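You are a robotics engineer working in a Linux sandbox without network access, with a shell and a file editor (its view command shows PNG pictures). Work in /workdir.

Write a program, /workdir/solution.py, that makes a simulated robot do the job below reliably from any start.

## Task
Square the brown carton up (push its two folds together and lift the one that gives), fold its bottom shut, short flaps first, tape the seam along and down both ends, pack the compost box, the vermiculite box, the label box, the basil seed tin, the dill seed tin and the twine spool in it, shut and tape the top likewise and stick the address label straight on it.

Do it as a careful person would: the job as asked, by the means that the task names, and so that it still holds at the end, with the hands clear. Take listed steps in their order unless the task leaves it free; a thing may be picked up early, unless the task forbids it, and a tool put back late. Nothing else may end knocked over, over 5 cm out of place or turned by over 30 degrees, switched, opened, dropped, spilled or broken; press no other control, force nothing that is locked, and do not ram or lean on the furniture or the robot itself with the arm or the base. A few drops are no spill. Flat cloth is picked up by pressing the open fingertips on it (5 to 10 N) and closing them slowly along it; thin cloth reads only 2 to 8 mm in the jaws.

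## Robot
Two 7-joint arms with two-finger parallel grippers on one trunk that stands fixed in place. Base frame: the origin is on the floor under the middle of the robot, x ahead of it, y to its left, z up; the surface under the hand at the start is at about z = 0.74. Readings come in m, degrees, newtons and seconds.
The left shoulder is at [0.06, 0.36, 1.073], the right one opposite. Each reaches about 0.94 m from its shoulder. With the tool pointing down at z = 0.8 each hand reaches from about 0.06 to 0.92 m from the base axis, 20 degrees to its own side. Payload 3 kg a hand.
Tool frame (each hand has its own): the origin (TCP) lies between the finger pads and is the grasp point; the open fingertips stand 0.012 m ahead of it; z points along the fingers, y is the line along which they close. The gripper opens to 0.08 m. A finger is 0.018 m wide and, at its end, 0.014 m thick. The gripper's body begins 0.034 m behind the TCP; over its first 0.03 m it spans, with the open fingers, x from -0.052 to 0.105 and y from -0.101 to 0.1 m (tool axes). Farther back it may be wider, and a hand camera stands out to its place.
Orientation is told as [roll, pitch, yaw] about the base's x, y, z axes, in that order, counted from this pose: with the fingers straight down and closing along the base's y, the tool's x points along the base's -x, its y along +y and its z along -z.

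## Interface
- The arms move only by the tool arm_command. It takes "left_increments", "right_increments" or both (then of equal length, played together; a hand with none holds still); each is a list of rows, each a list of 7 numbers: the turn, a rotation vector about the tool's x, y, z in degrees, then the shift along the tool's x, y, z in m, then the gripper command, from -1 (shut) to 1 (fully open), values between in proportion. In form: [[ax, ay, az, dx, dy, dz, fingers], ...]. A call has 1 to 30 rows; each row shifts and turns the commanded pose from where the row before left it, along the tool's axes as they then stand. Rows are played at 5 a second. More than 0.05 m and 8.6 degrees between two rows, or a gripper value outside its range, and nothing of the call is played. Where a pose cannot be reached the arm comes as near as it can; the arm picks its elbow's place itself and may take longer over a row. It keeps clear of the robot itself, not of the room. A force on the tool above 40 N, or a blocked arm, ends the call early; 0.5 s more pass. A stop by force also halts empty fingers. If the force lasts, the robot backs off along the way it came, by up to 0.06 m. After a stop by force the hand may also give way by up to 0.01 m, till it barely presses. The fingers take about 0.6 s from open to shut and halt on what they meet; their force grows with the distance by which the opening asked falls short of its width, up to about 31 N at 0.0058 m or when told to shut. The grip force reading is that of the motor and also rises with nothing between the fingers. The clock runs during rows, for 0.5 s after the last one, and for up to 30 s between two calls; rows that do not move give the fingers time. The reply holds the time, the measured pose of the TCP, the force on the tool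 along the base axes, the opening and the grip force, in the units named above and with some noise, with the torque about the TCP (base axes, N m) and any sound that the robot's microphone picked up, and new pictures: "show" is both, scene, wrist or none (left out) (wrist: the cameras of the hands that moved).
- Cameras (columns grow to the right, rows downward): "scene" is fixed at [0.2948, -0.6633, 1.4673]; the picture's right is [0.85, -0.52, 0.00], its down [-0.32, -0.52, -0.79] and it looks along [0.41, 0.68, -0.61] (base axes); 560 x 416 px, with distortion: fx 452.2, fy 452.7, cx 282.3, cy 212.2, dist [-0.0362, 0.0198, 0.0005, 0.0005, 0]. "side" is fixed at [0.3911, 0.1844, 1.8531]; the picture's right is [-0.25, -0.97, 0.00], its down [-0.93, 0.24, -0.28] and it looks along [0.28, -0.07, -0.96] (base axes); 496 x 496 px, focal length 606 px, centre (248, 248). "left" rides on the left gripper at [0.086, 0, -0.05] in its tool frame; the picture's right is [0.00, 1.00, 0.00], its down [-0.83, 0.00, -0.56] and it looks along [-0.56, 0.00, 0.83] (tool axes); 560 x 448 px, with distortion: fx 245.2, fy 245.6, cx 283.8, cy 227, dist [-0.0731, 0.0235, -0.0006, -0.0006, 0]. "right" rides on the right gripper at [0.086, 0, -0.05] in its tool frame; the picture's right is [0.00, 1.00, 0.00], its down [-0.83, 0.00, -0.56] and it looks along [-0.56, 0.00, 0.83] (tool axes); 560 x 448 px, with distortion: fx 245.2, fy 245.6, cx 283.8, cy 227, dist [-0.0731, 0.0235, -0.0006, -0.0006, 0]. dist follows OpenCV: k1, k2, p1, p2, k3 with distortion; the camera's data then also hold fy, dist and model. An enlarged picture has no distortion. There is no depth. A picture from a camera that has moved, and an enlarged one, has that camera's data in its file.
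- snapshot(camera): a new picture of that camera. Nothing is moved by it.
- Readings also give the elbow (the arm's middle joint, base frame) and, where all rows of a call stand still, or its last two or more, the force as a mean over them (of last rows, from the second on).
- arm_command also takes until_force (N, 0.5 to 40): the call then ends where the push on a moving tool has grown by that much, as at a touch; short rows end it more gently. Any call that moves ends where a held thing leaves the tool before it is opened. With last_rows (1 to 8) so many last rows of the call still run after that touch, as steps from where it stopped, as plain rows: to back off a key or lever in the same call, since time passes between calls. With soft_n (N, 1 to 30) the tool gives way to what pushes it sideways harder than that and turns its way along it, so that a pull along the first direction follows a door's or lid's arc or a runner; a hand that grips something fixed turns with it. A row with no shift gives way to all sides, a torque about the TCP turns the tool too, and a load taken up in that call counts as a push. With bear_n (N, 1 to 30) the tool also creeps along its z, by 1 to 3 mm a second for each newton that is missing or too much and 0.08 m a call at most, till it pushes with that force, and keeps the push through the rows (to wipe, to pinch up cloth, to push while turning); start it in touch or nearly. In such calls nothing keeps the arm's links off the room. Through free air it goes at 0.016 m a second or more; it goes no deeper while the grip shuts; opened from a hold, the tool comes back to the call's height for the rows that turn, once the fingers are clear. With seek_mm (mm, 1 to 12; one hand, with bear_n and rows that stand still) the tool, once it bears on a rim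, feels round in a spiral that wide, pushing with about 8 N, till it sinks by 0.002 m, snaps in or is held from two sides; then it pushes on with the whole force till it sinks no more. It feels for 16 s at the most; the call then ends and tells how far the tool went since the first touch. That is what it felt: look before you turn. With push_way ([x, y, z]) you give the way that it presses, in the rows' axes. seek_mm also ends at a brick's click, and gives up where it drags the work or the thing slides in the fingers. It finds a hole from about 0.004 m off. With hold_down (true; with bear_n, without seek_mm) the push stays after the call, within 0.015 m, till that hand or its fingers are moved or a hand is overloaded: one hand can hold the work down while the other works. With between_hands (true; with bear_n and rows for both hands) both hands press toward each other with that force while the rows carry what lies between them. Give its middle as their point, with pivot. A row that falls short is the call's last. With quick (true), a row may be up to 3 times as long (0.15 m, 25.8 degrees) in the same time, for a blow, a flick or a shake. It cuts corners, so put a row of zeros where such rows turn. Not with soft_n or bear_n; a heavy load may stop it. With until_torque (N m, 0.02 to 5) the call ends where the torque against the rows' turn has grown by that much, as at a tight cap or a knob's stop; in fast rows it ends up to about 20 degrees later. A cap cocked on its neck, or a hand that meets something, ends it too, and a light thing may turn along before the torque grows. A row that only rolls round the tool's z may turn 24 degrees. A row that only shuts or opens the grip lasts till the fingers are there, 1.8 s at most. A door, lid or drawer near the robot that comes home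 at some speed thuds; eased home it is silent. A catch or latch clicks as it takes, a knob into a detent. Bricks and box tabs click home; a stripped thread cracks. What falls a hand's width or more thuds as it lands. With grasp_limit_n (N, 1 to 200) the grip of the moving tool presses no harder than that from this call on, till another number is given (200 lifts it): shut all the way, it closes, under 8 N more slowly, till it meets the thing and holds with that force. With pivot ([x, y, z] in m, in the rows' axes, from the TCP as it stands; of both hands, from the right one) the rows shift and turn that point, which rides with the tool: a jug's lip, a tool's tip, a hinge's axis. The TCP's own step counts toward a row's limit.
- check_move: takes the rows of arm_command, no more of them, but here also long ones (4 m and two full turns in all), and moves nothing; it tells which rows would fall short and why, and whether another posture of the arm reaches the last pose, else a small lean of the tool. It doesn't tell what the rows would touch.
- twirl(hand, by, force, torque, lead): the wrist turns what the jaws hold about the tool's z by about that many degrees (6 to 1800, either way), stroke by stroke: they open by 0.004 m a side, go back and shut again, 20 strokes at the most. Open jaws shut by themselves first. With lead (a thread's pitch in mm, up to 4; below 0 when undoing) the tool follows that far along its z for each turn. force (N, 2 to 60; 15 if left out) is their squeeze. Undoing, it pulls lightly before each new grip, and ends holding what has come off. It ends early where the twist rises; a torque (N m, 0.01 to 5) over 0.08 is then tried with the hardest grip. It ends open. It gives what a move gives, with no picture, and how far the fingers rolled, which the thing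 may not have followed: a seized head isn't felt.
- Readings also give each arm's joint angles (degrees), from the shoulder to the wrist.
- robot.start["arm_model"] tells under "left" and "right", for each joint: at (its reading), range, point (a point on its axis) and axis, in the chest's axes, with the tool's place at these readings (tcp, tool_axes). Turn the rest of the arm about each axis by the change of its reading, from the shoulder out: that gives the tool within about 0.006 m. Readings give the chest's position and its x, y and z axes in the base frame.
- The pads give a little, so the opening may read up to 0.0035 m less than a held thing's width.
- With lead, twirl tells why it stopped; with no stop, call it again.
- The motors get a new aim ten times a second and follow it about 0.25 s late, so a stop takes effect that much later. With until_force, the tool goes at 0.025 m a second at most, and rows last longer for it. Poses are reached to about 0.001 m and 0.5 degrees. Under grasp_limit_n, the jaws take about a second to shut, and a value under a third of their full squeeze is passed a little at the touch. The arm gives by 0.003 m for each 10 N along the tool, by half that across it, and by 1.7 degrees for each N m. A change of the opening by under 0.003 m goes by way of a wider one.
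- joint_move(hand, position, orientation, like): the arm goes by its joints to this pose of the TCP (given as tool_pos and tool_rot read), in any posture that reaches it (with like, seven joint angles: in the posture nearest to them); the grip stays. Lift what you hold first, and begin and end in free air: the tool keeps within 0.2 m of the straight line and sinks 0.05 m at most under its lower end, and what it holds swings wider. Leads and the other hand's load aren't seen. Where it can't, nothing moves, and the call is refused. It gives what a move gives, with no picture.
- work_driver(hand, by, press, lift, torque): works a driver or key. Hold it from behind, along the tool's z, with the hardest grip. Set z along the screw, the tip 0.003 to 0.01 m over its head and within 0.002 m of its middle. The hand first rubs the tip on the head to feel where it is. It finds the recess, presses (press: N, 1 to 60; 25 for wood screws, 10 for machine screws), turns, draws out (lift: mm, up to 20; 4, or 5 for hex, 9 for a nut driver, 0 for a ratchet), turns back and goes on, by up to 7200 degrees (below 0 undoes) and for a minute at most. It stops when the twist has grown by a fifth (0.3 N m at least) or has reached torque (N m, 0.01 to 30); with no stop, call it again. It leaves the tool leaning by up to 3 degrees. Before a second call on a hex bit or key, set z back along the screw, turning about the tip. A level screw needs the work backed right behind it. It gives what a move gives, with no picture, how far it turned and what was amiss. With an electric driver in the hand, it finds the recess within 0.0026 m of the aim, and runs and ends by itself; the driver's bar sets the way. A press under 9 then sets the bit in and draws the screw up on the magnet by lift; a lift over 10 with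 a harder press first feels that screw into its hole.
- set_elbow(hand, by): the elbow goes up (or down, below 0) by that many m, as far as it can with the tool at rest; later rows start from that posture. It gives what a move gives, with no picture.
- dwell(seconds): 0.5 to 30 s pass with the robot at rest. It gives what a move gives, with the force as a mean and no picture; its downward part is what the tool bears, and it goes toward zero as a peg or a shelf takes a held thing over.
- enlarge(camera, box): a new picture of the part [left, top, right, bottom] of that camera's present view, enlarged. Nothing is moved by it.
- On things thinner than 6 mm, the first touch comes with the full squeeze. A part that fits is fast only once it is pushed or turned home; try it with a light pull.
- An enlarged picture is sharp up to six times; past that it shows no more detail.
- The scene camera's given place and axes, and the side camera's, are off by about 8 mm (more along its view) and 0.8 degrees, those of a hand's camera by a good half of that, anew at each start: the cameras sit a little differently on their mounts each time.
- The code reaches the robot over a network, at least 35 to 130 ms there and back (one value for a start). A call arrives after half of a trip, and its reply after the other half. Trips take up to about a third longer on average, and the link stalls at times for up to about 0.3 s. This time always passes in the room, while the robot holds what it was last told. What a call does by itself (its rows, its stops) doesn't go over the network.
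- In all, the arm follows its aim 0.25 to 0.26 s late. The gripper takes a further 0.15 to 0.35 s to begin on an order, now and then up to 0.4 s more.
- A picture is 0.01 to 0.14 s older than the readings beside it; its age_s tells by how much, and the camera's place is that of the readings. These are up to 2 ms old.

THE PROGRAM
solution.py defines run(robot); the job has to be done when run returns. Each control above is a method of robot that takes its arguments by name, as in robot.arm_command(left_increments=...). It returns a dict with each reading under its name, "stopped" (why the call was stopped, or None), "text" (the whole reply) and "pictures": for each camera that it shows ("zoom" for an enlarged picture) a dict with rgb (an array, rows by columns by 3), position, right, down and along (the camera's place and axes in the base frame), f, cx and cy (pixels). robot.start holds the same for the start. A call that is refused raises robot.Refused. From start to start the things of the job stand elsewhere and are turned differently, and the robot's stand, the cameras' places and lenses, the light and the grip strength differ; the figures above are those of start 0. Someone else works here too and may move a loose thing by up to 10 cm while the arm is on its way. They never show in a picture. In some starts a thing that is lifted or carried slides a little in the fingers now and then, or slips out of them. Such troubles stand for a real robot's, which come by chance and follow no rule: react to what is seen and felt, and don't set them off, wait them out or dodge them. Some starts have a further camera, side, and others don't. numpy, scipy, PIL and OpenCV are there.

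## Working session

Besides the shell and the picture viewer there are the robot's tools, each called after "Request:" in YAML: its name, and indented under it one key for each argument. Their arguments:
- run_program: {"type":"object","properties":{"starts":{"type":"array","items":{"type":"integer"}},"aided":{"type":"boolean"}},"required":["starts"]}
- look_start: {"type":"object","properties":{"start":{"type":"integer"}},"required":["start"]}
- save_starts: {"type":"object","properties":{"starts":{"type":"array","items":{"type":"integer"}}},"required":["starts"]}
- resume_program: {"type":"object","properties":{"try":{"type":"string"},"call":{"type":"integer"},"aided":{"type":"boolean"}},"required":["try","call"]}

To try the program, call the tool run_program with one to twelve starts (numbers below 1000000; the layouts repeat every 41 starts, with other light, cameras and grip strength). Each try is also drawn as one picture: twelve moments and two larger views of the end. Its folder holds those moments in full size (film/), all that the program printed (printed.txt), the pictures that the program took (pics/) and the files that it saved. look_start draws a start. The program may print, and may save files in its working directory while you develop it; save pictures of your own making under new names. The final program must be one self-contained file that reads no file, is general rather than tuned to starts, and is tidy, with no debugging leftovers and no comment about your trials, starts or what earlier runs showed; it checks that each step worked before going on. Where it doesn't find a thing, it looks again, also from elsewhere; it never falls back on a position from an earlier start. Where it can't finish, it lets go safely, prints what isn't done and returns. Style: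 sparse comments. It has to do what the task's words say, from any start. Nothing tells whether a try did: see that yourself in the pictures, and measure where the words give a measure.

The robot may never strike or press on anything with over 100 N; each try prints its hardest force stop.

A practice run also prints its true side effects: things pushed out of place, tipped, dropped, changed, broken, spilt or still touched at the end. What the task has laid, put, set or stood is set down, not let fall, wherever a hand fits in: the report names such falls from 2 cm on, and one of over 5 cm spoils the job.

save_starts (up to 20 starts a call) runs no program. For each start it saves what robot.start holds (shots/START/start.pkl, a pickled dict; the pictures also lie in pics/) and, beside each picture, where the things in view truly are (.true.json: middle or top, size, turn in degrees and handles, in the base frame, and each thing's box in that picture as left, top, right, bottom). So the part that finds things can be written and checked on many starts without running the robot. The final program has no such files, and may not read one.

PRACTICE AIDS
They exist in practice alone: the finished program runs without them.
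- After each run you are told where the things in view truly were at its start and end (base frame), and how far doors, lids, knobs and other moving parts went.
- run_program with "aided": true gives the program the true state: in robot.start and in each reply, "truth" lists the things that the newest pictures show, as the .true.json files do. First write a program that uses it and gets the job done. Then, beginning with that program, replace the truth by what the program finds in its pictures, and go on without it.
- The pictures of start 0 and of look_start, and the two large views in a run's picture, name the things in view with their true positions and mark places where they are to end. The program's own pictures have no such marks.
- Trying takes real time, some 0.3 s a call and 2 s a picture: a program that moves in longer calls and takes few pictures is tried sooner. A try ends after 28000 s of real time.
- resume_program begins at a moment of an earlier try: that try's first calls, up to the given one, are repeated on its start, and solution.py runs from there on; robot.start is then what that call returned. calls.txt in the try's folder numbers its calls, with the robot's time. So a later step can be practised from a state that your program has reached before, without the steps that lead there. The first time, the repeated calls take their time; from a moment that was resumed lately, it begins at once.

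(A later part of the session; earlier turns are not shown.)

```bash
cd /workdir; sed -n 331,640p src/f_job.py
```

```text
        thing.pose = path[-1]
        self.locate(thing, next(iter(touches)), [self.view(h) for h in touches])

    def draw_out(self, thing):
        """Slides a good that no hand can grip where it lies to where one can."""
        others = self.others(thing)
        choice = thing is not self.gun and best_grasp(thing.pose, good_touches(thing), walls(others))
        if not choice:
            raise Failed(f'no hand gets at the {thing.name}')
        hand, touch = choice

        def suits(place):
            path = np.linspace(thing.pose, place, 8)[1:]
            return (all(apart(thing.footprint(p), t.footprint()) > 0.003 for p in path for t in others)
                    and self.choose(thing, place, least=10)
                    and all(best_grasp(p, [touch], walls(others), [hand]) for p in path))

        self.make_way(hand)
        if self.approach(thing, {hand: touch._replace(opening=0.06)}, 0.09):
            self.drag(thing, {hand: touch}, [thing.pose] * 2 + [self.free_place(thing, thing.pose, [], 0.015, suits)])

    def clear_zones(self, packing=False):
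        """Puts aside what lies in the zones and, if asked, the goods that would be out of reach for packing."""
        for _ in range(16):
            blocking = [t for t in self.others() if (t is self.gun or t in self.goods)
                        and (min(apart(zone, t.footprint()) for zone in self.zones) < 0.01
                             or packing and t is not self.gun and not self.choose(t, packing=True))]
            if not blocking:
                return
            self.put_aside(next(filter(self.choose, blocking), blocking[0]))
        raise Failed('the work place could not be cleared')

    def put_back(self):
        self.zones = []
        for thing, place in self.homes.items():
            for _ in range(RETRIES):
                choice = thing not in self.packed and moved(thing, place, 0.032, 20) and self.choose(thing)
                if choice and self.take(thing, *choice):
                    self.set_down(self.place_aside(thing, *choice, place, 0.006))
            if thing not in self.packed and moved(thing, place, 0.045, 28):
                raise Failed(f'the {thing.name} is not back in its place')
        self.rest(*HANDS)

    # ------------------------------------------------------------ squaring

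    def bring_flat(self):
        """Clears a work place and slides the flat carton there."""
        flat, loose = self.flat, [self.gun] + self.goods
        for _ in range(RETRIES + 1):
            stuck = [t for t in loose if not self.choose(t)]
            self.stand, goal, lag, swept, needed = plan_work(flat, loose, stuck, [self.label, self.leaflet], self.table)
            self.zones = swept + needed
            for thing in loose * 2:
                if min(apart(zone, thing.footprint()) for zone in swept) < 0.01:
                    self.put_aside(thing)
            touches, free = flat_touches(goal), min(apart(zone, t.footprint()) for zone in swept for t in loose)
            if free > 0.009 and self.approach(flat, touches, 0.12, drag_path(flat.pose, goal, lag)):
                self.drag(flat, touches, drag_path(flat.pose, goal, lag))
                if not moved(flat, goal, 0.02, 8):
                    self.zones = needed
                    self.clear_zones(packing=True)
                    return
        raise Failed('the flat carton did not slide to the work place')

    def wall_pusher(self, crease, u):
        """The pose of the hand that raises the end wall, by that wall's angle."""
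        near = min((np.cross(Z, u), np.cross(u, Z)), key=lambda v: v[0])

        def pose(angle):
            squeeze = np.interp(angle, (2.3, 3, 5, 10, 20, 40, 75), (0.004, 0.008, 0.011, 0.011, 0.008, 0.003, 0))
            lean = np.interp(angle, (10, 55, 68, 95, 110), (20, 20, 7, 7, 0))
            z, across = -Z * cos(lean) - u * sin(lean), u * cos(lean) - Z * sin(lean)
            fold = crease + 0.1495 * (cos(angle) * u + sin(angle) * Z)
            if angle < 68:
                inset = np.interp(angle, (10, 30), (0, 0.003))
                p = fold + (CARD * sin(angle) - squeeze) * u - 0.02 * across - (TIP - inset) * z
            else:
                sink = np.interp(angle, (70, 85, 100, 120), (0, 0.003, 0.003, 0.0005))
                p = fold + (CARD - squeeze - 0.04 * cos(lean)) * u + (CARD - sink) * Z + 0.02 * across - TIP * z
            return p, frame(z, near), 0.04

        return pose

    def open_flat(self):
        """One hand stops the lower fold; the other pushes the fold that gives and lifts it past upright."""
        arms, c, u = self.arms, self.flat.centre(), self.flat.axis()
        still = 'left' if u[1] < 0 else 'right'
        mover = OTHER[still]
        push = self.wall_pusher(c + 0.0295 * u + CARD * Z, u)
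        stop = inner_tip_at(c - 0.192 * u + CARD * Z, leaning(-u, 8), 0.06)
        beside = shifted(push(2.3), 0.017 * u - 0.0005 * Z)
        arms.travel({still: shifted(stop, 0.03 * Z), mover: shifted(beside, 0.03 * Z)}, TABLE + 0.1,
                    {still: [stop, (stop[0], leaning(-u, 28))], mover: [push(a) for a in steps(3, 133, 10)]})
        arms.go({still: [shifted(stop, 0.008 * Z)], mover: [beside]}, step=0.012)
        for hand, pose, low in ((still, stop, 0.001), (mover, beside, 0.0042)):
            beyond = arms.touch(hand, shifted(pose, -low * Z), -0.005 * Z, 2.5, 0.002)
            if abs(beyond) > 0.005:
                raise Failed('the table was not felt beside the carton')
            arms.mount[hand][8] -= beyond
            arms.resync(hand)
        arms.go({still: [stop, shifted(stop, 0.01 * u)], mover: [beside]})
        if abs(arms.touch(mover, shifted(beside, -0.014 * u), -0.012 * u, 4, 0.02)) > 0.012:
            raise Failed('the fold was not felt')
        corner = arms.place(still) + arms.axes(still) @ vec(-0.009, 0, TIP)
        crease = level(corner + 0.2095 * u, TABLE + CARD)
        push = self.wall_pusher(crease, u)

        def stopping(angle):
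            lean = np.interp(angle, (30, 60), (8, 28))
            z = max(CARD, 0.018 * sin(lean) + 0.0012)
            back = np.interp(angle, (0, 30, 60, 75), (0, -0.001, 0, -0.0015))
            if angle > 70:
                back = min(back, ((z + 0.0644) * cos(angle) - CARD) / sin(angle) - 0.0126)
            return inner_tip_at(level(corner + back * u, TABLE + z), leaning(-u, lean))

        for angles in ((2.3, 3, 5, 7, 10), range(13, 41, 3), range(43, 65, 3), range(66, 93, 2)):
            arms.go({still: [stopping(a) for a in angles], mover: [push(a) for a in angles]}, hold=2)
        arms.shift(still, -0.01 * u + 0.01 * Z, -0.035 * u + 0.12 * Z)
        self.carton.expect(crease - 0.105 * u, bearing(u), HALF_WIDTH)
        self.rest(still)
        self.overbend(mover, push, u, 133)

    def square_up(self):
        arms = self.arms
        if self.carton.pose is None:
            self.bring_flat()
            self.open_flat()
        for extra in range(1, RETRIES + 1):
            middle, u, _ = self.measure()
            mover = 'right' if u[1] < 0 else 'left'
            if self.carton.pose[3] < 9:
                self.front = np.cross(Z, u)
                return
            push, wall = self.wall_pusher(level(middle + 0.105 * u, TABLE + CARD), u), 90 - self.carton.pose[3]
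            arms.travel({mover: shifted(push(wall), 0.04 * Z + 0.004 * u)}, self.height(),
                        {mover: [push(a) for a in steps(wall, 140, 10)]})
            arms.move(mover, shifted(push(wall), 0.004 * u), *map(push, steps(wall, 92, 3)), step=0.01)
            self.overbend(mover, push, u, 133 + 3 * extra)
        raise Failed('the carton does not stay square')

    def overbend(self, hand, push, u, angle):
        self.arms.move(hand, *map(push, steps(94, angle, 3)))
        self.arms.wait(7)
        self.arms.move(hand, *map(push, steps(angle - 3, 90, -3)), hold=2)
        self.arms.shift(hand, 0.01 * Z + 0.003 * u, step=0.005)
        self.arms.shift(hand, 0.05 * Z + 0.04 * u)

    # ------------------------------------------------------------ turning the carton

    def tumble(self, angle, ahead, touch, lead=(0.5, 0.6)):
        """Lifts the carton between both hands, turns it about its length and stands it at the work place."""
        arms, carton, lead = self.arms, self.carton, dict(zip(HANDS, lead))
        start, below = carton.centre(carton.middle), carton.middle
        spin = wrap(self.stand[2] - carton.pose[2], 180)
        u = heading(self.stand[2] - spin)
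        touch = touch[0] * np.cross(Z, u) + touch[1] * Z

        def pose(hand, t, gap, lift=0.015):
            whole = turn(Z, spin * t) @ turn(u, angle * t)
            out, up, lean = -SIDE[hand] * u, turn(u, -angle * lead[hand]) @ Z, 20 if hand == 'left' else 45
            middle = level(start + (self.stand - start) * t, TABLE + below * cos(angle * t) + ahead * abs(sin(angle * t)) + lift)
            R = whole @ frame(-up * cos(lean) - out * sin(lean), out)
            return inner_tip_at(middle + whole @ (touch + out * (HALF_LENGTH + gap)), R, 0.02)

        times = np.linspace(0, 1, 17)
        arms.fly({h: [pose(h, 0, 0.04, 0.1)] for h in HANDS},
                 {h: [pose(h, 0, 0.03, 0), *[pose(h, t, 0) for t in times], pose(h, 1, 0.03, 0.12)] for h in HANDS})
        arms.go({h: [pose(h, 0, 0.03, 0.02), pose(h, 0, 0.015, 0)] for h in HANDS})
        gap = -0.002
        for _ in range(4):
            arms.go({h: [pose(h, 0, gap, 0)] for h in HANDS}, step=0.006, hold=2)
            squeeze = (arms.force('right') - arms.force('left')) @ u / 2
            if squeeze > 6.5 or gap < -0.008:
                break
            gap -= min(0.003, (8.5 - squeeze) / 2400)
        if squeeze < 4:
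            arms.go({h: [pose(h, 0, 0.03, 0), pose(h, 0, 0.04, 0.12)] for h in HANDS})
            raise Failed('the carton was not between the hands')
        arms.go({h: [pose(h, t, gap) for t in times] for h in HANDS}, step=0.02)
        arms.go({h: [pose(h, 1, gap, 0), pose(h, 1, 0.01, 0)] for h in HANDS}, step=0.004)
        arms.go({h: [pose(h, 1, 0.03, 0), pose(h, 1, 0.03, 0.12)] for h in HANDS})
        carton.expect(self.stand, self.stand[2], ahead, *(() if angle else carton.pose[[4, 6]]))

    def stand_up(self):
        """Stands the open carton on its top flaps."""
        if self.carton.middle == HALF_WIDTH:
            if self.carton.axis()[1] < 0:
                self.tumble(-90, ON_FLAPS, (-0.015, 0.053), (0.3, 0.3))
            else:
                self.tumble(90, ON_FLAPS, (0.015, 0.053))
            self.measure()

    def turn_over(self):
        self.carton.bottom = HALF_HEIGHT
        for below, ahead, touch in ((ON_FLAPS, HALF_WIDTH, (0.053, 0.025)), (HALF_WIDTH, HALF_HEIGHT, (0.015, 0.053))):
            if self.carton.middle == below:
                self.tumble(90, ahead, touch)
                self.measure()

    # ------------------------------------------------------------ flaps

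    def frame(self):
        return self.carton.centre(self.carton.middle), self.carton.axis(), np.cross(Z, self.carton.axis())

    def splay(self, angle):
        """Bends both long flaps outward, out of the hands' way."""
        arms, (middle, u, w) = self.arms, self.frame()
        out, start = facing(w), max(0, *self.carton.pose[6:]) + 10

        def pose(h, a):
            hinge = middle + LONG_HINGE * Z + 0.075 * out[h] + 0.04 * np.cross(Z, out[h]) * (start > 20)
            return on_flap(hinge, out[h], a, 0.055, 22, inside=True)

        arms.travel({h: shifted(pose(h, start), 0.07 * Z + 0.05 * out[h]) for h in HANDS}, self.height(),
                    {h: [pose(h, a) for a in steps(start, angle, -20)] for h in HANDS})
        arms.go({h: [shifted(pose(h, start), 0.04 * Z), pose(h, start)] for h in HANDS}, step=0.025)
        arms.go({h: [pose(h, a) for a in steps(start - 10, angle, -5)] for h in HANDS}, hold=4)
        arms.go({h: [pose(h, a) for a in range(angle, -20, 10)] + [shifted(pose(h, -25), 0.05 * Z)] for h in HANDS})
        self.carton.pose[6:] = sprung = 0.6 * angle + 8
        self.measure()
        if max(self.carton.pose[6:]) > sprung + 15:
            raise Failed('the long flaps do not stay out of the way')

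    def fold_pair(self, long, start, end, lean, radius, stay=1):
        arms, (middle, u, w) = self.arms, self.frame()
        out = facing(w if long else u)
        hinge = {h: middle + (LONG_HINGE * Z + 0.075 * out[h] if long else SHORT_HINGE * Z + 0.105 * out[h]) for h in HANDS}

        def pose(h, a):
            return folding(hinge[h], out[h], a, radius, lean)

        def above(h, a, off):
            return (level(pose(h, a)[0] + off * out[h], hinge[h][2] + 0.13), *pose(h, a)[1:])

        arms.travel({h: above(h, start, 0.01) for h in HANDS}, self.height(),
                    {h: [pose(h, a) for a in steps(start, end, 20)] for h in HANDS})
        arms.go({h: [shifted(pose(h, start), 0.01 * out[h])] for h in HANDS}, step=0.025)
        arms.go({h: [pose(h, a) for a in steps(start, end, 6)] for h in HANDS})
        arms.wait(stay)
        arms.go({h: [pose(h, a) for a in np.arange(end, 59, -8)] + [above(h, 60, 0.06)] for h in HANDS})

    def shut_bottom(self):
        if min(self.carton.pose[6:]) < 30:
            self.splay(-70)
            self.fold_pair(False, -10, 157, 18, 0.034, 12)
            self.carton.pose[4:6] = 87
            self.measure()
            self.fold_pair(True, -60, 98, 35, 0.04)
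            self.carton.pose[6:] = 48
            self.measure()
        if min(self.carton.pose[6:]) < 30:
            raise Failed('the long flaps did not fold')
        self.press_shut()

    def press_shut(self):
        middle, u, _ = self.frame()
        R, spot = leaning(-u, 30), middle + HALF_HEIGHT * Z - 0.085 * u
        self.arms.travel({'left': outer_tip_at(spot + 0.09 * Z, R, OPEN)}, self.height(), {'left': [outer_tip_at(spot, R)]})
        self.arms.move('left', outer_tip_at(spot + 0.05 * Z, R), outer_tip_at(spot + 0.002 * Z, R), step=0.008)
        self.hold_flaps(spot, R, 14, 'seam')

    def hold_flaps(self, spot, R, force, where):
        self.arms.press('left', outer_tip_at(spot - 0.002 * Z, R), force, 8, hold_down=True)
        lowest = self.arms.place('left') + self.arms.axes('left') @ vec(0.009, 0, TIP)
        if not -0.012 < lowest[2] - spot[2] < 0.005:
            raise Failed('the flaps do not lie flat')
        self.holding = where
        self.carton.pose[4:] = 90

    def shut_top(self):
        """The short flaps spring back over the goods, so one hand holds while the other folds."""
        arms = self.arms
        if min(self.carton.pose[6:]) > 45:
            self.press_shut()
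            return
        fresh = min(self.carton.pose[6:]) < 8
        if fresh:
            self.open_top()
            self.fold_pair(False, -8, 106, 18, 0.045)
            self.carton.pose[4:6] = 53
            self.measure()
        middle, u, w = self.frame()
        out, rim, top = facing(w), middle + LONG_HINGE * Z, middle + HALF_HEIGHT * Z

        def pose(h, a):
            return *folding(rim + 0.075 * out[h] + (0.076 if h == 'right' else -0.035) * u, out[h], a, 0.04, 35)[:2], 0.01

        def fold(h, start):
            p, R, gap = pose(h, start)
            way = [(p + 0.015 * out[h], R), *[pose(h, a) for a in steps(start, 97, 6)]]
            arms.fly({h: [(level(p + 0.02 * out[h], rim[2] + 0.13), R, gap)]}, {h: way})
            arms.move(h, *way, hold=2)

        if fresh:
            holding = inner_tip_at(rim + 0.045 * w + 0.006 * Z, leaning(w, 25), OPEN)
            arms.travel({'left': shifted(holding, 0.07 * Z)}, self.height(), {'left': [holding]})
            arms.move('left', holding, step=0.01, hold=1)
            fold('right', -82)
            arms.move('left', shifted(holding, 0.054 * Z + 0.02 * w), shifted(holding, 0.094 * Z + 0.08 * w))
            fold('left', -82)
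            arms.move('left', *[pose('left', a) for a in range(90, 10, -8)], shifted(pose('left', 18), 0.06 * Z + 0.03 * w))
        else:
            fold('right', 0)
        R, spot = leaning(-u, 30), top - 0.085 * u
        arms.fly({'left': [outer_tip_at(spot + 0.045 * w + 0.11 * Z, R, OPEN)]}, {'left': [outer_tip_at(spot, R)]})
        arms.move('left', *[outer_tip_at(spot + side * w + up * Z, R) for side, up in
                            ((0.045, 0.048), (-0.005, 0.048), (-0.005, 0.02), (0, 0.002))], step=0.01)
        self.hold_flaps(spot, R, 14, 'seam')
        arms.shift('right', 0.03 * Z + 0.005 * u, 0.15 * Z + 0.1 * u)
```

```bash
cd /workdir; sed -n 641,900p src/f_job.py; cat src/z_dev.py
```

```text
    # ------------------------------------------------------------ tape

    def seal(self, shut):
        if not self.holding:
            shut()
        self.measure()
        for _ in range(RETRIES + 1):
            choice = self.choose(self.gun, least=2)
            if choice and self.take(self.gun, *choice):
                break
        else:
            raise Failed('the tape gun could not be gripped')
        self.tape()
        place = self.gun.pose
        if self.packed:
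            self.zones = [ground(PEEL_ZONE, self.label.pose)]
            place = self.place_aside(*self.held, self.homes[self.gun], 0.006)
        self.set_down(place)
        self.rest('right')
        self.measure()
        if min(self.carton.pose[6:]) < 78 or not self.tape_shows():
            raise Failed('the tape does not hold all along')

    def tape(self):
        """Runs the tape up one end, along the seam and down the other end, while the left hand holds the flaps."""
        arms, (middle, u, w) = self.arms, self.frame()
        top = middle + HALF_HEIGHT * Z
        first, last = top + HALF_LENGTH * u, top - HALF_LENGTH * u

        def at(edge, ahead, up, tilt):
            return self.seated(gun_pose(edge - ahead * u + up * Z, -u, tilt))

        def roll(edge, *points, **options):
            arms.move('right', *[at(edge, *p) for p in points], **options)
            self.check_hold()
            return arms.heard

        def meet(pose, way):
            beyond = arms.touch('right', pose, 0.016 * way, 2, 0.002)
            if abs(beyond) > 0.013:
                raise Failed('the roller did not meet the end of the carton')
            return beyond

        self.rest('right', outward=0)
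        self.check_hold()
        arms.steer('right', [at(first, -0.06, 0.06, -15), at(first, -0.04, 0.03, -25)],
                   [at(first, -0.03, -TAIL, -45), at(first, -0.006, -TAIL, -45), at(first, -0.006, 0.012, -45),
                    at(first, 0.005, 0.012, -15), at(first, 0.065, 0.012, -15), at(first, 0.15, 0.012, 14),
                    at(last, 0, 0.012, 40), at(last, 0.022, -0.004, 65), at(last, 0.012, -TAIL, 65), at(last, 0.015, -TAIL, 31)])
        self.check_seat()
        if np.abs(self.slip / (14, 6, 22)).max() > 1:
            raise Failed('the tape gun has slid in the jaws')
        roll(first, (-0.028, -TAIL, -45), step=0.02, hold=2)
        first = first - u * meet(at(first, -0.012, -TAIL, -45), -u)
        roll(first, (-0.005, -TAIL, -45), step=0.003, hold=3)
        roll(first, (-0.005, -0.004, -45), step=0.005, hold=2)
        roll(first, (-0.008, 0.003, -45), (-0.009, 0.01, -38), (-0.005, 0.016, -26), (0.002, 0.016, -15),
             (0.005, 0.012, -15), step=0.004, sweep=3)
        arms.press('right', arms.aim['right'], 6, 4)
        arms.press('right', shifted(arms.aim['right'], -0.06 * u), 6, 2, step=0.004)
        if 'rip' not in arms.heard or 'snap' in arms.heard:
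            raise Failed('the tape did not take on the flaps')
        if self.holding == 'seam':
            self.hold_aside()
        up = arms.place('right')[2] - at(first, 0, 0, -15)[0][2]
        for ahead, tilt in ((-0.127, -8), (-0.097, 2), (-0.067, 14), (-0.037, 26), (-0.007, 38)):
            arms.press('right', at(last, ahead, up, tilt), 6, 3, step=0.006, sweep=2)
            self.check_hold()
            if not arms.arrived('right', at(last, ahead, 0.012, tilt), 0.014):
                raise Failed('the roller did not follow the seam')
            up = arms.place('right')[2] - at(last, 0, 0, tilt)[0][2]
        last = last + (up - 0.011) * Z
        roll(last, (0.004, 0.01, 44), (0.016, 0.007, 54), (0.023, -0.004, 65), step=0.004, sweep=2.5, hold=1)
        last = last + u * meet(at(last, 0.012, -0.004, 65), u)
        roll(last, (0.007, -0.008, 65), (0.006, -0.014, 65), (0.006, -TAIL, 65), step=0.004, hold=2)
        for ahead, tilt in ((0.011, 50), (0.01, 41), (0.011, 36), (0.012, 31)):
            if 'snap' in roll(last, (ahead, -TAIL, tilt), step=0.006, sweep=2, hold=2):
                break
        roll(last, (0.035, -TAIL, 41), step=0.01)
        self.release_flaps()
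        arms.move('right', at(last, 0.035, 0.03, 41), gun_pose(top + 0.07 * Z - 0.03 * w, -u, 10), step=0.03)

    def hold_aside(self):
        """Once the tape holds the flaps, the left hand leaves the seam and steadies the carton from its side."""
        arms, (middle, u, w) = self.arms, self.frame()
        R, spot = leaning(w, 35), middle + HALF_HEIGHT * Z + 0.066 * w
        self.holding = None
        arms.shift('left', 0.02 * Z, step=0.005)
        arms.shift('left', 0.06 * Z - 0.05 * u)
        arms.steer('left', [(outer_tip_at(spot + 0.07 * Z + 0.08 * w - 0.15 * u, R)[0], leaning(unit(w - u), 35)),
                            outer_tip_at(spot + 0.06 * Z + 0.05 * w, R)], [outer_tip_at(spot, R)], elbow=40)
        arms.move('left', outer_tip_at(spot + 0.006 * Z, R))
        self.hold_flaps(spot, R, 16, 'side')

    def release_flaps(self):
        self.holding = None
        self.arms.shift('left', 0.03 * Z, step=0.01)
        self.arms.shift('left', 0.12 * Z + 0.06 * self.frame()[2])
        self.rest('left')

    def tape_shows(self):
        """Compares the colour on the seam's line with the card's beside it, on top and on both ends."""
        middle, u, w = self.frame()
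        top = middle + HALF_HEIGHT * Z
        spots = [(top + a * u, Z) for a in np.linspace(-0.09, 0.09, 7)]
        spots += [(top + k * HALF_LENGTH * u - down * Z, k * u) for k in (1, -1) for down in (0.012, 0.028)]
        shown = []
        for spot, normal in spots:
            found = [view.sample(view.tone[..., 1] - view.tone[..., 0], spot + np.outer((-0.05, -0.007, 0.007, 0.05), w))[0]
                     for view in self.views if unit(view.eye - spot) @ normal > 0.15]
            shown.append(max([abs(v[1:3].mean() - v[::3].mean()) for v in found], default=1))
        self.shown = shown
        return min(shown) > 0.22

    # ------------------------------------------------------------ packing

    def open_top(self):
        if max(self.carton.pose[6:]) > -58:
            self.splay(-135)

    def pack(self):
        self.open_top()
        for good in self.goods:
            for _ in range(2 * RETRIES):
                if good not in self.packed:
                    self.pack_one(good)
            if good not in self.packed:
                raise Failed(f'the {good.name} could not be packed')
        self.measure()

    def pack_one(self, good):
        arms = self.arms
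        choice = self.choose(good, packing=True)
        if choice is None:
            self.put_aside(good)
            return
        hand, grasp = choice
        if not self.take(good, hand, grasp):
            return
        middle, u, w = self.frame()
        spot, R = middle + good.slot[0] * u + good.slot[1] * w, leaning(-np.sign(good.slot[0]) * u, 0)
        rim = middle[2] + LONG_HINGE
        arms.travel({hand: (level(spot, self.height()), R)}, self.height(), {hand: [(level(spot, rim - 0.04), R)]})
        arms.move(hand, (level(spot, rim), R), step=0.03)
        arms.touch(hand, (level(spot, rim - 0.037), R), -0.008 * Z, 4)
        self.check_hold()
        arms.grip(hand, grasp.width + 0.006)
        self.packed.append(good)
        self.held = None
        arms.move(hand, (level(spot, self.height()), R))

    # ------------------------------------------------------------ label

    def peel_label(self):
        """Pinches the label's overhanging end and draws it off its liner."""
        arms, label = self.arms, self.label

        def end(ahead, up):
            return pinching(label.centre(0.08 + up) + (ahead - 0.043) * label.axis(), label.axis(), 45)

        self.rest('left')
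        views = self.look({'right': (*end(-0.05, 0.06), 0.03)}, {'right': [end(0, 0), end(0, 0.145)]})
        self.locate(label, 'right', views)
        arms.travel({'right': (*end(-0.04, 0.002), 0.03)}, arms.place('right')[2] - 0.01)
        arms.move('right', end(0, 0.002), step=0.01, hold=1)
        arms.move('right', (*end(0, -0.003), SHUT), hold=5)
        self.peeled = True
        arms.move('right', end(0, 0.01), end(0.005, 0.035), end(0.01, 0.065), end(0, 0.105), end(-0.04, 0.145), step=0.01)

    def stick_label(self):
        """Lowers the hanging label onto the front flap, far end first, and presses it down."""
        arms = self.arms
        if not self.peeled:
            self.peel_label()
        middle, u, w = self.measure()
        spot, R = middle + (HALF_HEIGHT - 0.0005) * Z + 0.036 * np.sign(self.front @ w) * w, leaning(-u, 25)

        def lowering(angle):
            dip = max(angle, 45)
            free = 0.105 * (1 - math.radians(dip - angle) ** 2 / 10)
            return pinching(spot - 0.057 * u + free * (cos(angle) * u + sin(angle) * Z), -u, dip)

        def dab(ahead, up):
            return outer_tip_at(spot - ahead * u + up * Z, R, 0.03)

        arms.travel({'left': dab(0.24, 0.08)}, self.height(), {'left': [dab(0.047, 0), dab(-0.05, 0)]})
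        arms.travel({'right': pinching(spot - 0.057 * u + 0.14 * Z, -u, 90)}, TABLE + 0.24,
                    {'right': [lowering(75), lowering(45), lowering(14)]}, hold=4)
        self.view('left')
        arms.move('right', shifted(lowering(75), 0.02 * Z), step=0.01, hold=2)
        arms.move('right', lowering(75), step=0.004, hold=2)
        arms.move('right', *map(lowering, steps(70, 14, -5)), hold=2)
        self.view('left')
        arms.move('left', dab(0.08, 0.03), dab(0.045, 0.008), step=0.02)
        arms.move('left', dab(0.045, -0.003), step=0.004, hold=2)
        arms.grip('right', 0.012, 5)
        self.peeled = False
        arms.shift('right', 0.04 * u, step=0.004)
        arms.shift('right', 0.1 * Z + 0.14 * u)
        for ahead in (0.025, 0.005, -0.015, -0.035, -0.05):
            arms.move('left', *arms.by('left', 0.015 * Z), dab(ahead, 0.01))
            arms.move('left', dab(ahead, -0.003), step=0.005, hold=2)
        arms.shift('left', 0.03 * Z)
        self.measure()

    # ------------------------------------------------------------ the whole

    def steps(self):
        return [('find the things', self.survey), ('square the carton', self.square_up),
                ('stand it on end', self.stand_up), ('shut and tape its bottom', lambda: self.seal(self.shut_bottom)),
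                ('turn it over', self.turn_over), ('pack the goods', self.pack),
                ('shut and tape its top', lambda: self.seal(self.shut_top)), ('stick the label on', self.stick_label),
                ('put things back', self.put_back)]

    def let_go(self):
        """After a mishap: lifts the hands, and sets down or looks for what was held."""
        arms = self.arms
        for hand in self.free_hands():
            arms.resync(hand)
            push = arms.force(hand)
            arms.shift(hand, 0.008 * unit(push) * (dist(push) > 5) + 0.01 * Z, 0.1 * Z, step=0.02)
        if self.held:
            thing, hand, grasp = self.held
            if self.gripping():
                self.set_down(self.place_aside(thing, hand, grasp, thing.pose, 0))
            else:
                self.held = None
                arms.grip(hand, OPEN, 2)
                if dist(arms.place(hand)[:2], hand_pose(thing.pose, grasp)[0][:2]) > 0.05:
                    thing.pose = vec(*arms.place(hand)[:2], thing.pose[2])
                self.locate(thing, hand)
        self.rest(*self.free_hands())

    def attempt(self, step):
        for tries in range(2 * RETRIES):
            try:
                if tries:
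                    self.let_go()
                    if self.carton.pose is not None and not self.holding:
                        self.measure()
                return step()
            except Failed as trouble:
                print(f'Trouble: {trouble}.')
        raise Failed('it did not work out')


def run(robot):
    job = Job(robot)
    steps = job.steps()
    for k, (_, step) in enumerate(steps):
        try:
            job.attempt(step)
        except (Failed, robot.Refused):
            print('Not done: ' + ', '.join(name for name, _ in steps[k:]) + '.')
            job.holding = None
            with contextlib.suppress(Failed, robot.Refused):
                job.let_go()
            return
    print('The carton is packed, taped and labelled.')


# ==== development harness (not part of the final program)
import pickle, traceback, time as _time, os
_log = open('log.txt', 'w')
def log(*a):
    print(*[np.round(x, 4).tolist() if isinstance(x, np.ndarray) else round(float(x), 4) if isinstance(x, float) else x for x in a], file=_log, flush=True)
class Spy:
    def __init__(s, r, n): s.r = r; s.n = n; s.start = r.start; s.Refused = r.Refused; s.T = {}; s.note(r.start); s.pics = []; s.last = r.start
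    def note(s, out):
        for x in out.get('truth') or []: s.T[x['name']] = dict(x, n=s.n)
    def __getattr__(s, k):
        def call(**kw):
            fr = [f for f in traceback.extract_stack()[:-1] if f.filename == __file__ or f.filename.endswith('solution.py')]
            where = '>'.join(f'{f.name}:{f.lineno}' for f in fr if f.name not in ('run', 'call', 'go', 'move', 'shift', 'fly', 'view', 'look', '<listcomp>', 'wrapped'))[-70:]
            try: out = getattr(s.r, k)(**kw)
            except s.r.Refused as e:
                log('   REFUSED', where, k, str(e)[:160]); raise
            s.n += 1; s.note(out)
            extra = [x for x in out['text'].split('\n') if not any(x.startswith(p) for p in ('t:', 'left_', 'right_', 'stops so far', 'chest', 'right joints', 'left joints'))]
            if k == 'snapshot':
                s.pics.append((s.n, kw['camera'], out['pictures'][kw['camera']], out.get('truth'), s.last.get(kw['camera'] + '_finger_gap')))
                log(s.n, where, 'PIC', kw['camera']); return out
            s.last = out
            hs = [h for h in HANDS if h + '_increments' in kw or kw.get('hand') == h] or HANDS
            log(s.n, out['t'], where, *[f"|{h[0]} {np.round(out[h + '_tool_pos'], 3).tolist()} F{out[h + '_contact_force']} g{out[h + '_finger_gap']:.3f} q{np.round(out[h + '_joint angles']).astype(int).tolist()}".replace(', ', ',') for h in hs], *(['\n      !', str(extra)[:260]] if extra else []))
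            return out
        return call
def true_pose(th, T):
    n = {'flat carton': 'brown carton', 'tape gun': 'red tape gun', 'carton': 'brown carton'}.get(th.name, th.name)
    if n not in T or th.pose is None: return ''
    x = T[n]; c = np.array(x['centre'][:2]); y = x['yaw']
    if th.name == 'flat carton': c = c + .075 * heading(y)[:2]
    if th.name == 'carton' and th.middle != HALF_WIDTH:
        w = heading(y + 90)[:2]; c = c + .07675 * w * np.sign((th.pose[:2] - c) @ w)
    if n == 'red tape gun': y += 180
    if n == 'address label': y += 90
    fl = ' '.join(sorted(''.join(w[0] for w in k.split()[2:]) + f"={v['now']:.0f}" for k, v in T.items() if 'now' in v and th.name == 'carton' and v['n'] >= x['n'] - 1))
    return f"err(mm,deg) {np.round((th.pose[:2] - c) * 1e3, 1).tolist()} {wrap(th.pose[2] - y, 180):.1f} tilt {x.get('tilt')} age {SPY.n - x['n']} {fl}"
def _wrap(fn):
    def wrapped(thing, views, *a, **k):
        ok = fn(thing, views, *a, **k)
        log('   ', fn.__name__, thing.name, ok, thing.pose if thing.pose is not None else None, np.array(agreement(thing, views)).round(2) if thing.pose is not None else '', true_pose(thing, SPY.T))
        SPY.fits.append((SPY.n, len(views), thing.name, ok, thing.pose, getattr(thing, 'middle', None)))
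        return ok
    return wrapped
follow, find = _wrap(follow), _wrap(find)
_hub = hub_slip
def hub_slip(view):
    out = _hub(view); log('    hub', out.round(1), {k: v for k, v in SPY.T.get('red tape gun', {}).items() if k in ('tilt', 'yaw')}); return out
_shows = Job.tape_shows
def _ts(job):
    ok = _shows(job); log('    tape shows', ok, np.round(job.shown, 2)); return ok
Job.tape_shows = _ts
_print = print
def print(*a, **k):
    if 'file' not in k: log('  >>>', *a)
    _print(*a, **k)
def run(robot):
    global SPY
    k0, state = 0, None
    if RESUME:
        n0, k0, state = pickle.load(open(RESUME, 'rb'))
    SPY = Spy(robot, n0 if RESUME else 0); SPY.__dict__['fits'] = []
    SPY.start.setdefault('arm_model', None)
    job = Job(SPY)
    if state:
        arms = state.pop('arms'); job.arms.__dict__.update(arms)
        for t in [job.flat, job.gun, job.label, job.leaflet, job.carton] + job.goods: t.__dict__.update(state['things'][t.name])
        job.__dict__.update(state['job']); job.packed = [g for g in job.goods if g.name in state['packed']]
        job.homes = {t: state['homes'][t.name] for t in [job.gun, job.label, job.leaflet] + job.goods if t.name in state['homes']}
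    try:
        for k, (name, step) in enumerate(job.steps()):
            if k < k0: continue
            things = [job.flat, job.gun, job.label, job.leaflet, job.carton] + job.goods
            pickle.dump((SPY.n, k, dict(arms={a: v for a, v in job.arms.__dict__.items() if a not in ('robot', 'last')},
                things={t.name: {a: v for a, v in t.__dict__.items() if a in ('pose', 'middle', 'bottom', 'face', 'size', 'parts', 'hold')} for t in things}, packed=[g.name for g in job.packed], homes={t.name: p for t, p in job.homes.items()},
                job={a: v for a, v in job.__dict__.items() if a not in ('arms', 'flat', 'gun', 'label', 'leaflet', 'carton', 'goods', 'packed', 'homes', 'views')})), open(f'state{k}.pkl', 'wb'))
            if k > LAST: break
            log('=====', k, name, 'call', SPY.n); t0 = _time.process_time()
            job.attempt(step) if hasattr(job, 'attempt') else step()
            log('      cpu', round(_time.process_time() - t0, 1))
            if k == 0: pickle.dump(({t.name: t.pose for t in job.others()}, job.table), open('layout.pkl', 'wb'))
            if k == 0: log('   mounts', *[m * 1e3 for m in job.arms.mount.values()], *[f'\n      {t.name} {np.round(t.pose, 3).tolist()} {true_pose(t, SPY.T)}' for t in job.others()])
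    except Exception as e:
        log('FAILED', traceback.format_exc()[-700:]); print('FAILED', name, repr(e))
        try:
            for h in HANDS: SPY.snapshot(camera=h)
        except Exception: pass
    pickle.dump((SPY.pics, SPY.fits, job.arms.mount), open('pics.pkl', 'wb'))
```

```bash
cd /workdir; cat tools/mock.py; cat tools/mall.sh; cat tools/arm2.py; cat tools/build.py
```

```text
"""Offline kinematic mock: python errors, reach, clearances. usage: mock.py [-v] [-fast] N.."""
import sys,glob,pickle,time,traceback,os
import numpy as np
sys.path.insert(0,'/workdir/tools'); import fol,arm2
src=''.join(open(f).read() for f in sorted(glob.glob('/workdir/src/[a-y]_*.py')))
open(f'/tmp/sol{os.getpid()}.py','w').write(src); os.replace(f'/tmp/sol{os.getpid()}.py','/tmp/sol.py'); exec(compile(src,'/tmp/sol.py','exec'))
np.set_printoptions(precision=3,suppress=True,linewidth=170)
ST=pickle.load(open('/workdir/shots/0/start.pkl','rb')); AM=ST['arm_model']
def fkp(h,q):
    m=AM[h]; R=np.eye(3); t=vec(0,0,1.073); P=[]
    for i in range(7):
        a=unit(m['axis'][i]); p=np.array(m['point'][i]); P.append(R@p+t)
        Q=turn(a,q[i]-m['at'][i]); t=t+R@(p-Q@p); R=R@Q
    return np.array(P)
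COL={'flat carton':(150,110,70),'carton':(150,110,70),'tape gun':(170,40,35),'address label':(235,235,235),'leaflet':(205,200,180),'compost box':(150,110,70),'vermiculite box':(210,180,50),'label box':(225,225,225),'basil seed tin':(50,130,60),'dill seed tin':(50,90,170),'twine spool':(160,120,75)}
TRACE=os.environ.get('TRACE')
class Mock:
    class Refused(Exception): pass
    def __init__(s,lay,verbose):
        s.lay,s.tab=lay; s.v=verbose; s.n=0; s.t=0; s.job=None; s.notes={}; s.held={}
        s.p={h:vec(*ST[h+'_tool_pos']) for h in HANDS}; s.R={h:DOWN.copy() for h in HANDS}; s.q={h:vec(*ST[h+'_joint angles']) for h in HANDS}
        s.g={h:.08 for h in HANDS}; s.F={h:np.zeros(3) for h in HANDS}; s.start=dict(s.reply(),arm_model=AM); s.ob={}
    def reply(s,stopped=None,text=''):
        s.n+=1; o=dict(t=s.t,stopped=stopped,text=text,pictures={})
        for h in HANDS:
            o.update({h+'_tool_pos':s.p[h].tolist(),h+'_tool_rot':Rotation.from_matrix(s.R[h]@DOWN.T).as_euler('xyz',degrees=True).tolist(),h+'_contact_force':s.F[h].tolist(),h+'_ft_torque':[0,0,0],h+'_finger_gap':s.g[h],h+'_joint angles':s.q[h].tolist(),h+'_gripper_force':0})
        return o
    def site(s):
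        f=sys._getframe(); out=[]
        while f:
            if f.f_code.co_filename=='/tmp/sol.py' and isinstance(f.f_locals.get('self'),Job): out.append(f)
            f=f.f_back
        return out
    def note(s,kind,val,extra=''):
        k=('>'.join(f'{f.f_code.co_name}:{f.f_lineno}' for f in s.site()[::-1] if f.f_code.co_name not in('look','attempt'))[-60:],kind)
        if k not in s.notes or val<s.notes[k][0]: s.notes[k]=(val,extra,s.n)
    def check(s,h):
        j=s.job; p,R=s.p[h],s.R[h]; names=[f.f_code.co_name for f in s.site()]
        pts=hand_points(s.g[h]); pts=p+pts[pts[:,2]>-.2]@R.T; P=fkp(h,s.q[h])
        arm=np.vstack([np.linspace(P[3],P[5],8),np.linspace(P[5],p-.16*R[:,2],4)])
        for t in s.world():
            if t.name in s.held.values() : continue
            key=(t.name,tuple(t.pose),getattr(t,'middle',0))
            if key not in s.ob: s.ob[key]=[ConvexHull(placed(b+(np.arange(len(b))%2)[:,None]*vec(0,0,1e-4),t.pose)).equations for b in t.bodies()]
            d=min((pts@E[:,:3].T+E[:,3]).max(1).min() for E in s.ob[key]); a=min((arm@E[:,:3].T+E[:,3]).max(1).min() for E in s.ob[key])-.055
            box=t.name in('carton','flat carton'); transit=any(n in('look','rest') for n in names) or sys._getframe(3).f_code.co_name in('fly','steer') or sys._getframe(2).f_code.co_name=='steer'
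            mine=any(f.f_locals.get('thing') is t for f in s.site()) or t.name=='address label' and 'stick_label' in names and h=='right'
            if (d<.003 and not (box and not transit) and not (mine and not transit)) : s.note(f'{h} hand near {t.name}',d)
            if a<(-.01 if box else .01): s.note(f'{h} ARM near {t.name}',a)
        if h in s.held and s.held[h]=='tape gun':
            G=np.vstack(j.gun.bodies()); hp,hR,_=hand_pose(vec(0,0,0),GUN_GRASP); G=(placed(G,vec(0,0,0))-hp)@hR@R.T+p
            for t in s.world():
                if t is j.gun or t.name=='carton' and sys._getframe(2).f_code.co_name!='steer' and sys._getframe(3).f_code.co_name!='fly': continue
                d=min((G@E[:,:3].T+E[:,3]).max(1).min() for E in s.ob[(t.name,tuple(t.pose),getattr(t,'middle',0))])
                if d<.002: s.note(f'GUN near {t.name}',d)
        o=OTHER[h]; Po=fkp(o,s.q[o]); oa=np.vstack([np.linspace(Po[3],Po[5],8),np.linspace(Po[5],s.p[o]-.07*s.R[o][:,2],5)])
        d=arm2.gap(s.q['left'],s.q['right'],s.g['left'],s.g['right'])
        if d[0]<.05: s.note('arms close '+d[1]+'/'+d[2],d[0])
        if s.held.get(h)=='tape gun':
            d=np.linalg.norm(np.vstack([G,pts])[:,None]-oa,axis=-1).min()-.06
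            if d<.015: s.note('gun/hand near other arm',d)
        if pts[:,2].min()<TABLE-.006: s.note(f'{h} under table',pts[:,2].min()-TABLE)
    def track(s,h,p,R,like=None):
        if like is not None:
            q,m=postures(h,p,R)
            if not len(q): raise s.Refused('no')
            i=np.argmin(((q-like)**2).sum(1)); q1,ok=fol.follow(h,q[i],*s.off(h,p,R))
            P=np.array([fol.fk(h,s.q[h]+(q1-s.q[h])*t)[0] for t in np.linspace(0,1,9)]); dev=np.linalg.norm(P-np.linspace(P[0],P[-1],9),axis=1).max()
            if dev>.2 or P[:,2].min()<min(P[0,2],P[-1,2])-.05: s.note(f'{h} REFUSED',-dev); raise s.Refused('no way')
            if dev>.05: s.note(f'{h} jm swing',-dev)
        else: q1,ok=fol.follow(h,s.q[h],*s.off(h,p,R))
        m=np.minimum(q1-JOINT_MIN,JOINT_MAX-q1); m[[0,2]]+=10*(abs(q1[1])<25)
        if not ok: s.note(f'{h} SHORT',-1,(p,q1.round())); return False
        if m.min()<3 or q1[3]>169: s.note(f'{h} margin j{m.argmin()+1}',m.min(),(p,q1.round()))
        s.q[h]=q1; s.p[h]=p; s.R[h]=R; return True
    def off(s,h,p,R): return p,R
    def arm_command(s,**kw):
        rows={h:kw[h+'_increments'] for h in HANDS if h+'_increments' in kw}; n={len(r) for r in rows.values()}
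        assert len(n)==1 and 1<=min(n)<=30,n
        import json; json.dumps(kw)
        fr=s.site(); name=fr[0].f_code.co_name; stop=None; text=''
        for h,rs in rows.items():
            for r in rs:
                assert len(r)==7 and dist(r[:3])<=8.6 and dist(r[3:6])<=.05 and -1<=r[6]<=1,r
        for i in range(min(n)):
            for h,rs in rows.items():
                r=rs[i]; g=(r[6]+1)*.04
                if g<.001 and name=='take': s.held[h]=fr[0].f_locals['thing'].name; s.w=fr[0].f_locals['grasp'].width-.001
                if g>.001: s.held.pop(h,None)
                s.g[h]=s.w if h in s.held else g
                if dist(r[:6])>0:
                    if not s.track(h,s.p[h]+s.R[h]@r[3:6],s.R[h]@Rotation.from_rotvec(r[:3],degrees=True).as_matrix()): return s.reply()
                    s.check(h)
            s.t+=.2 if 'until_force' not in kw else max(.2,dist(r[3:6])/.025)
        s.t+=.7
        if TRACE and TRACE in [f.f_code.co_name for f in fr]: print('      ',s.n,fr[0].f_code.co_name,fr[0].f_lineno,*[(h[0],s.p[h],s.q[h].round()) for h in rows])
        if 'until_force' in kw and name!='take':
            f=sys._getframe(); back=0
            while f and f.f_code.co_name!='touch': f=f.f_back
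            if f: back=dist(f.f_locals['way'])
            s.p[h]=s.p[h]-back*unit(s.R[h]@r[3:6]); stop='changed by as much as was asked'
        for h in HANDS: s.F[h]=np.zeros(3)
        if name=='tumble' and 'u' in fr[0].f_locals and 'gap' in fr[0].f_locals and 'squeeze' not in fr[0].f_locals: u=fr[0].f_locals['u']; s.F={'right':7*u,'left':-7*u}
        if name=='tumble' and 'squeeze' in fr[0].f_locals and min(n)>12: s.job.carton.pose=vec(5,5,*s.job.carton.pose[2:])
        return s.reply(stop,'heard: rip' if name in('tape','roll') else '')
    def joint_move(s,hand,position,orientation,like):
        s.nj=getattr(s,'nj',0)+1
        R=Rotation.from_euler('xyz',orientation,degrees=True).as_matrix()@DOWN
        s.track(hand,vec(*position),R,vec(*like)); s.check(hand); s.t+=2.5
        if TRACE and TRACE in [f.f_code.co_name for f in s.site()]: print('       jm',hand[0],s.p[hand],s.q[hand].round())
        return s.reply()
    def set_elbow(s,hand,by):
        s.ne=getattr(s,'ne',0)+1
        s.q[hand]=fol.elbow_up(hand,s.q[hand]); s.t+=2; return s.reply()
    def dwell(s,seconds): s.t+=seconds; return s.reply()
    def world(s):
        j=s.job; out=[]
        for t in [j.flat if j.carton.pose is None else j.carton,j.gun,j.label,j.leaflet]+[g for g in j.goods if g not in j.packed]:
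            if t.pose is None:
                import copy; t=copy.copy(t); t.pose=s.lay[t.name]
            out.append(t)
        return out
    def snapshot(s,camera):
        h=camera; A=(s.R[h]@CAMERA_AXES).T
        pic=dict(position=s.p[h]+s.R[h]@CAMERA,right=A[0],down=A[1],along=A[2],f=245.2,fy=245.6,cx=283.8,cy=227,dist=[-0.0731,0.0235,-0.0006,-0.0006,0],rgb=np.full((448,560,3),(120,150,125),np.uint8))
        if not FAST:
            v=View(pic,np.zeros(9),.08,None); im=pic['rgb']
            for t in sorted(s.world(),key=lambda t:-dist(t.centre(),v.eye)):
                for b in t.shape(t.pose):
                    c=placed(b,t.pose); c=(c[:,None,None]+(c[None,:,None]-c[:,None,None])*vec(0,.25,.5)[:,None]).reshape(-1,3); c=c[v.local(c)[:,2]>.03]
                    if len(c)>3:
                        px=v.pixels(c); cv2.fillConvexPoly(im,(px[hull(px)]*16).astype(np.int32),COL[t.name],cv2.LINE_AA,4)
            s.lastpic=im
        s.n+=1; return dict(pictures={h:pic},text='')
if __name__=='__main__':
    FAST='-slow' not in sys.argv; V='-v' in sys.argv
    _follow,_find,_fit=follow,find,fit
    for n in [int(a) for a in sys.argv[1:] if a[0]!='-']:
        lay=pickle.load(open(f'/workdir/tmp/lays/{n}.pkl','rb')); m=Mock(lay,V); job=m.job=Job(m); t0=time.time()
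        def find(t,*a,**k):
            if t.pose is None: t.pose=lay[0][t.name].copy()
            return True
        def follow(t,views):
            if not FAST and t.name=='carton':
                p=t.pose.copy(); ok=_follow(t,views); print('   follow',ok,t.pose-p,agreement(t,views)); t.pose=p
            return True
        if FAST: agreement=lambda *a:(1,1)
        def fit(*a,**k):
            if not FAST and len(a)==3: _fit(*a)
        hub_slip=lambda v:np.zeros(3)
        Job.tape_shows=lambda j:True
        bare_cells=lambda v:np.c_[lay[1],np.full(len(lay[1]),TABLE)]
        if os.path.exists('/workdir/tools/mockpatch.py'): exec(open('/workdir/tools/mockpatch.py').read())
        try:
            for name,step in job.steps():
                step()
                if V: print('  ',name,m.n,round(m.t))
            if hasattr(job,'finish'): job.finish()
            print(n,'done',m.n,'calls',round(m.t),'s; cpu',round(time.time()-t0),'jm',m.nj,'elbow',getattr(m,'ne',0))
        except Failed as e: print(n,'FAILED',name,e,[f'{f.name}:{f.lineno}' for f in traceback.extract_tb(e.__traceback__)][1:])
        except Exception: print(n,'CRASH',traceback.format_exc()[-900:])
        for k,v in m.notes.items(): print('    ',v[2],*k,round(v[0],3),v[1] if V else '')
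#!/bin/bash
# mall.sh N..: mock on two cores, aggregated notes
cd /workdir; export OMP_NUM_THREADS=1 OPENBLAS_NUM_THREADS=1
L="$@"; [ -z "$L" ] && L=$(seq 0 40 | grep -vxE '1|19|31|33')
echo $L | tr ' ' '\n' | xargs -P2 -I{} sh -c 'python3 tools/mock.py -v {} > tmp/mock_{}.txt 2>&1'
python3 - $L <<'P'
import sys,re,collections
A=collections.defaultdict(list); done=[]
for n in sys.argv[1:]:
    t=open(f'/workdir/tmp/mock_{n}.txt').read()
    if ' done ' in t: done.append(re.search(r'calls (\d+) s',t)[1])
    else: print([l[:260] for l in t.split('\n') if 'FAILED' in l or 'CRASH' in l or 'Error' in l])
    for m in re.finditer(r'^     \d+ (\S*) (.*?) (-?[\d.]+) ',t,re.M):
        A[('>'.join(m[1].split('>')[-2:]),m[2])].append((float(m[3]),n))
print(len(done),'done; times',min(done,key=int,default=0),max(done,key=int,default=0))
for k,v in sorted(A.items(),key=lambda kv:kv[0][::-1]): print(*k,len({n for _,n in v}),min(v),','.join(sorted({n for _,n in v},key=int)[:6]))
P
"""arm-arm distance with capsules"""
import pickle,numpy as np
from scipy.spatial.transform import Rotation
AM=pickle.load(open('/workdir/shots/0/start.pkl','rb'))['arm_model']
def chain(h,q):
    m=AM[h]; R=np.eye(3); t=np.array([0,0,1.073]); P=[];A=[]
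    for i in range(7):
        a=np.array(m['axis'][i],float); a/=np.linalg.norm(a); p=np.array(m['point'][i]); P.append(R@p+t); A.append(R@a)
        Q=Rotation.from_rotvec(a*np.radians(q[i]-m['at'][i])).as_matrix(); t=t+R@(p-Q@p); R=R@Q
    return np.array(P),np.array(A),R@m['tcp']+t,R@np.transpose(m['tool_axes'])
def balls(h,q,g=.06):
    P,A,p,R=chain(h,q); o=[]
    def cap(name,a,b,r,n=7): o.extend((name,x,r) for x in np.linspace(a,b,n))
    T=lambda *v:p+R@np.array(v)
    S=np.array([.06,.36*(1 if h=='left' else -1),1.073]); W=P[5]-A[5]*((P[5]-p)@A[5]); E=P[3]-A[3]*((P[3]-S)@A[3])
    cap('upper',S,E,.07);cap('elbow',E-.05*A[3],E+.05*A[3],.07,3);cap('fore',E,W,.06,12);cap('w6',W-.05*A[5],W+.05*A[5],.055,4)
    cap('w7',T(0,0,-.25),T(0,0,-.14),.048,5);cap('body',T(0,-.075,-.065),T(0,.075,-.065),.032,9);cap('cam',T(.04,0,-.06),T(.095,0,-.058),.016,4)
    for k in(1,-1):cap('fing',T(0,k*(g/2+.012),-.03),T(0,k*(g/2+.007),.004),.011,4)
    return [x[0] for x in o],np.array([x[1] for x in o]),np.array([x[2] for x in o])
def gap(ql,qr,gl=.06,gr=.06):
    a,b=balls('left',ql,gl),balls('right',qr,gr); D=np.linalg.norm(a[1][:,None]-b[1],axis=-1)-a[2][:,None]-b[2]; i,j=np.unravel_index(D.argmin(),D.shape)
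    return round(D[i,j],3),a[0][i],b[0][j]
if __name__=='__main__':
    import re,glob,sys
    out=[]
    for f in sorted(glob.glob(f'/workdir/runs/{sys.argv[1]}*/log.txt')):
        last={}; L=open(f).read().split('\n')
        for i,l in enumerate(L):
            m=re.findall(r'\|([lr]) .*? g([\d.]+) q\[([-\d,]+)\]',l)
            for h,g,q in m: last[h]=(np.array(eval(q),float),float(g))
            if m and len(last)==2:
                d=gap(last['l'][0],last['r'][0],last['l'][1],last['r'][1]); ev='other arm' in L[i+1]; rf='REFUSED' in L[i+1]
                if ev or d[0]<float(sys.argv[2]): print(f[14:25],l.split()[0],l.split()[2][-34:],*d,'EVENT' if ev else '','REF' if rf else '')
import sys,glob,pickle
# build.py final | build.py LAST [RUN STEP]
src=''.join(open(f).read() for f in sorted(glob.glob('/workdir/src/[a-y]_*.py')))
if sys.argv[1]!='final':
    res=None
    if len(sys.argv)>2:
        res=glob.glob(f'/workdir/runs/{sys.argv[2]}')[0]+f'/state{sys.argv[3]}.pkl'; print('resume at call',pickle.load(open(res,'rb'))[0])
    src+=open('/workdir/src/z_dev.py').read()+f'LAST={sys.argv[1]}\nRESUME={res!r}\n'
compile(src,'solution.py','exec'); open('/workdir/solution.py','w').write(src); print(src.count('\n'),'lines')
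```

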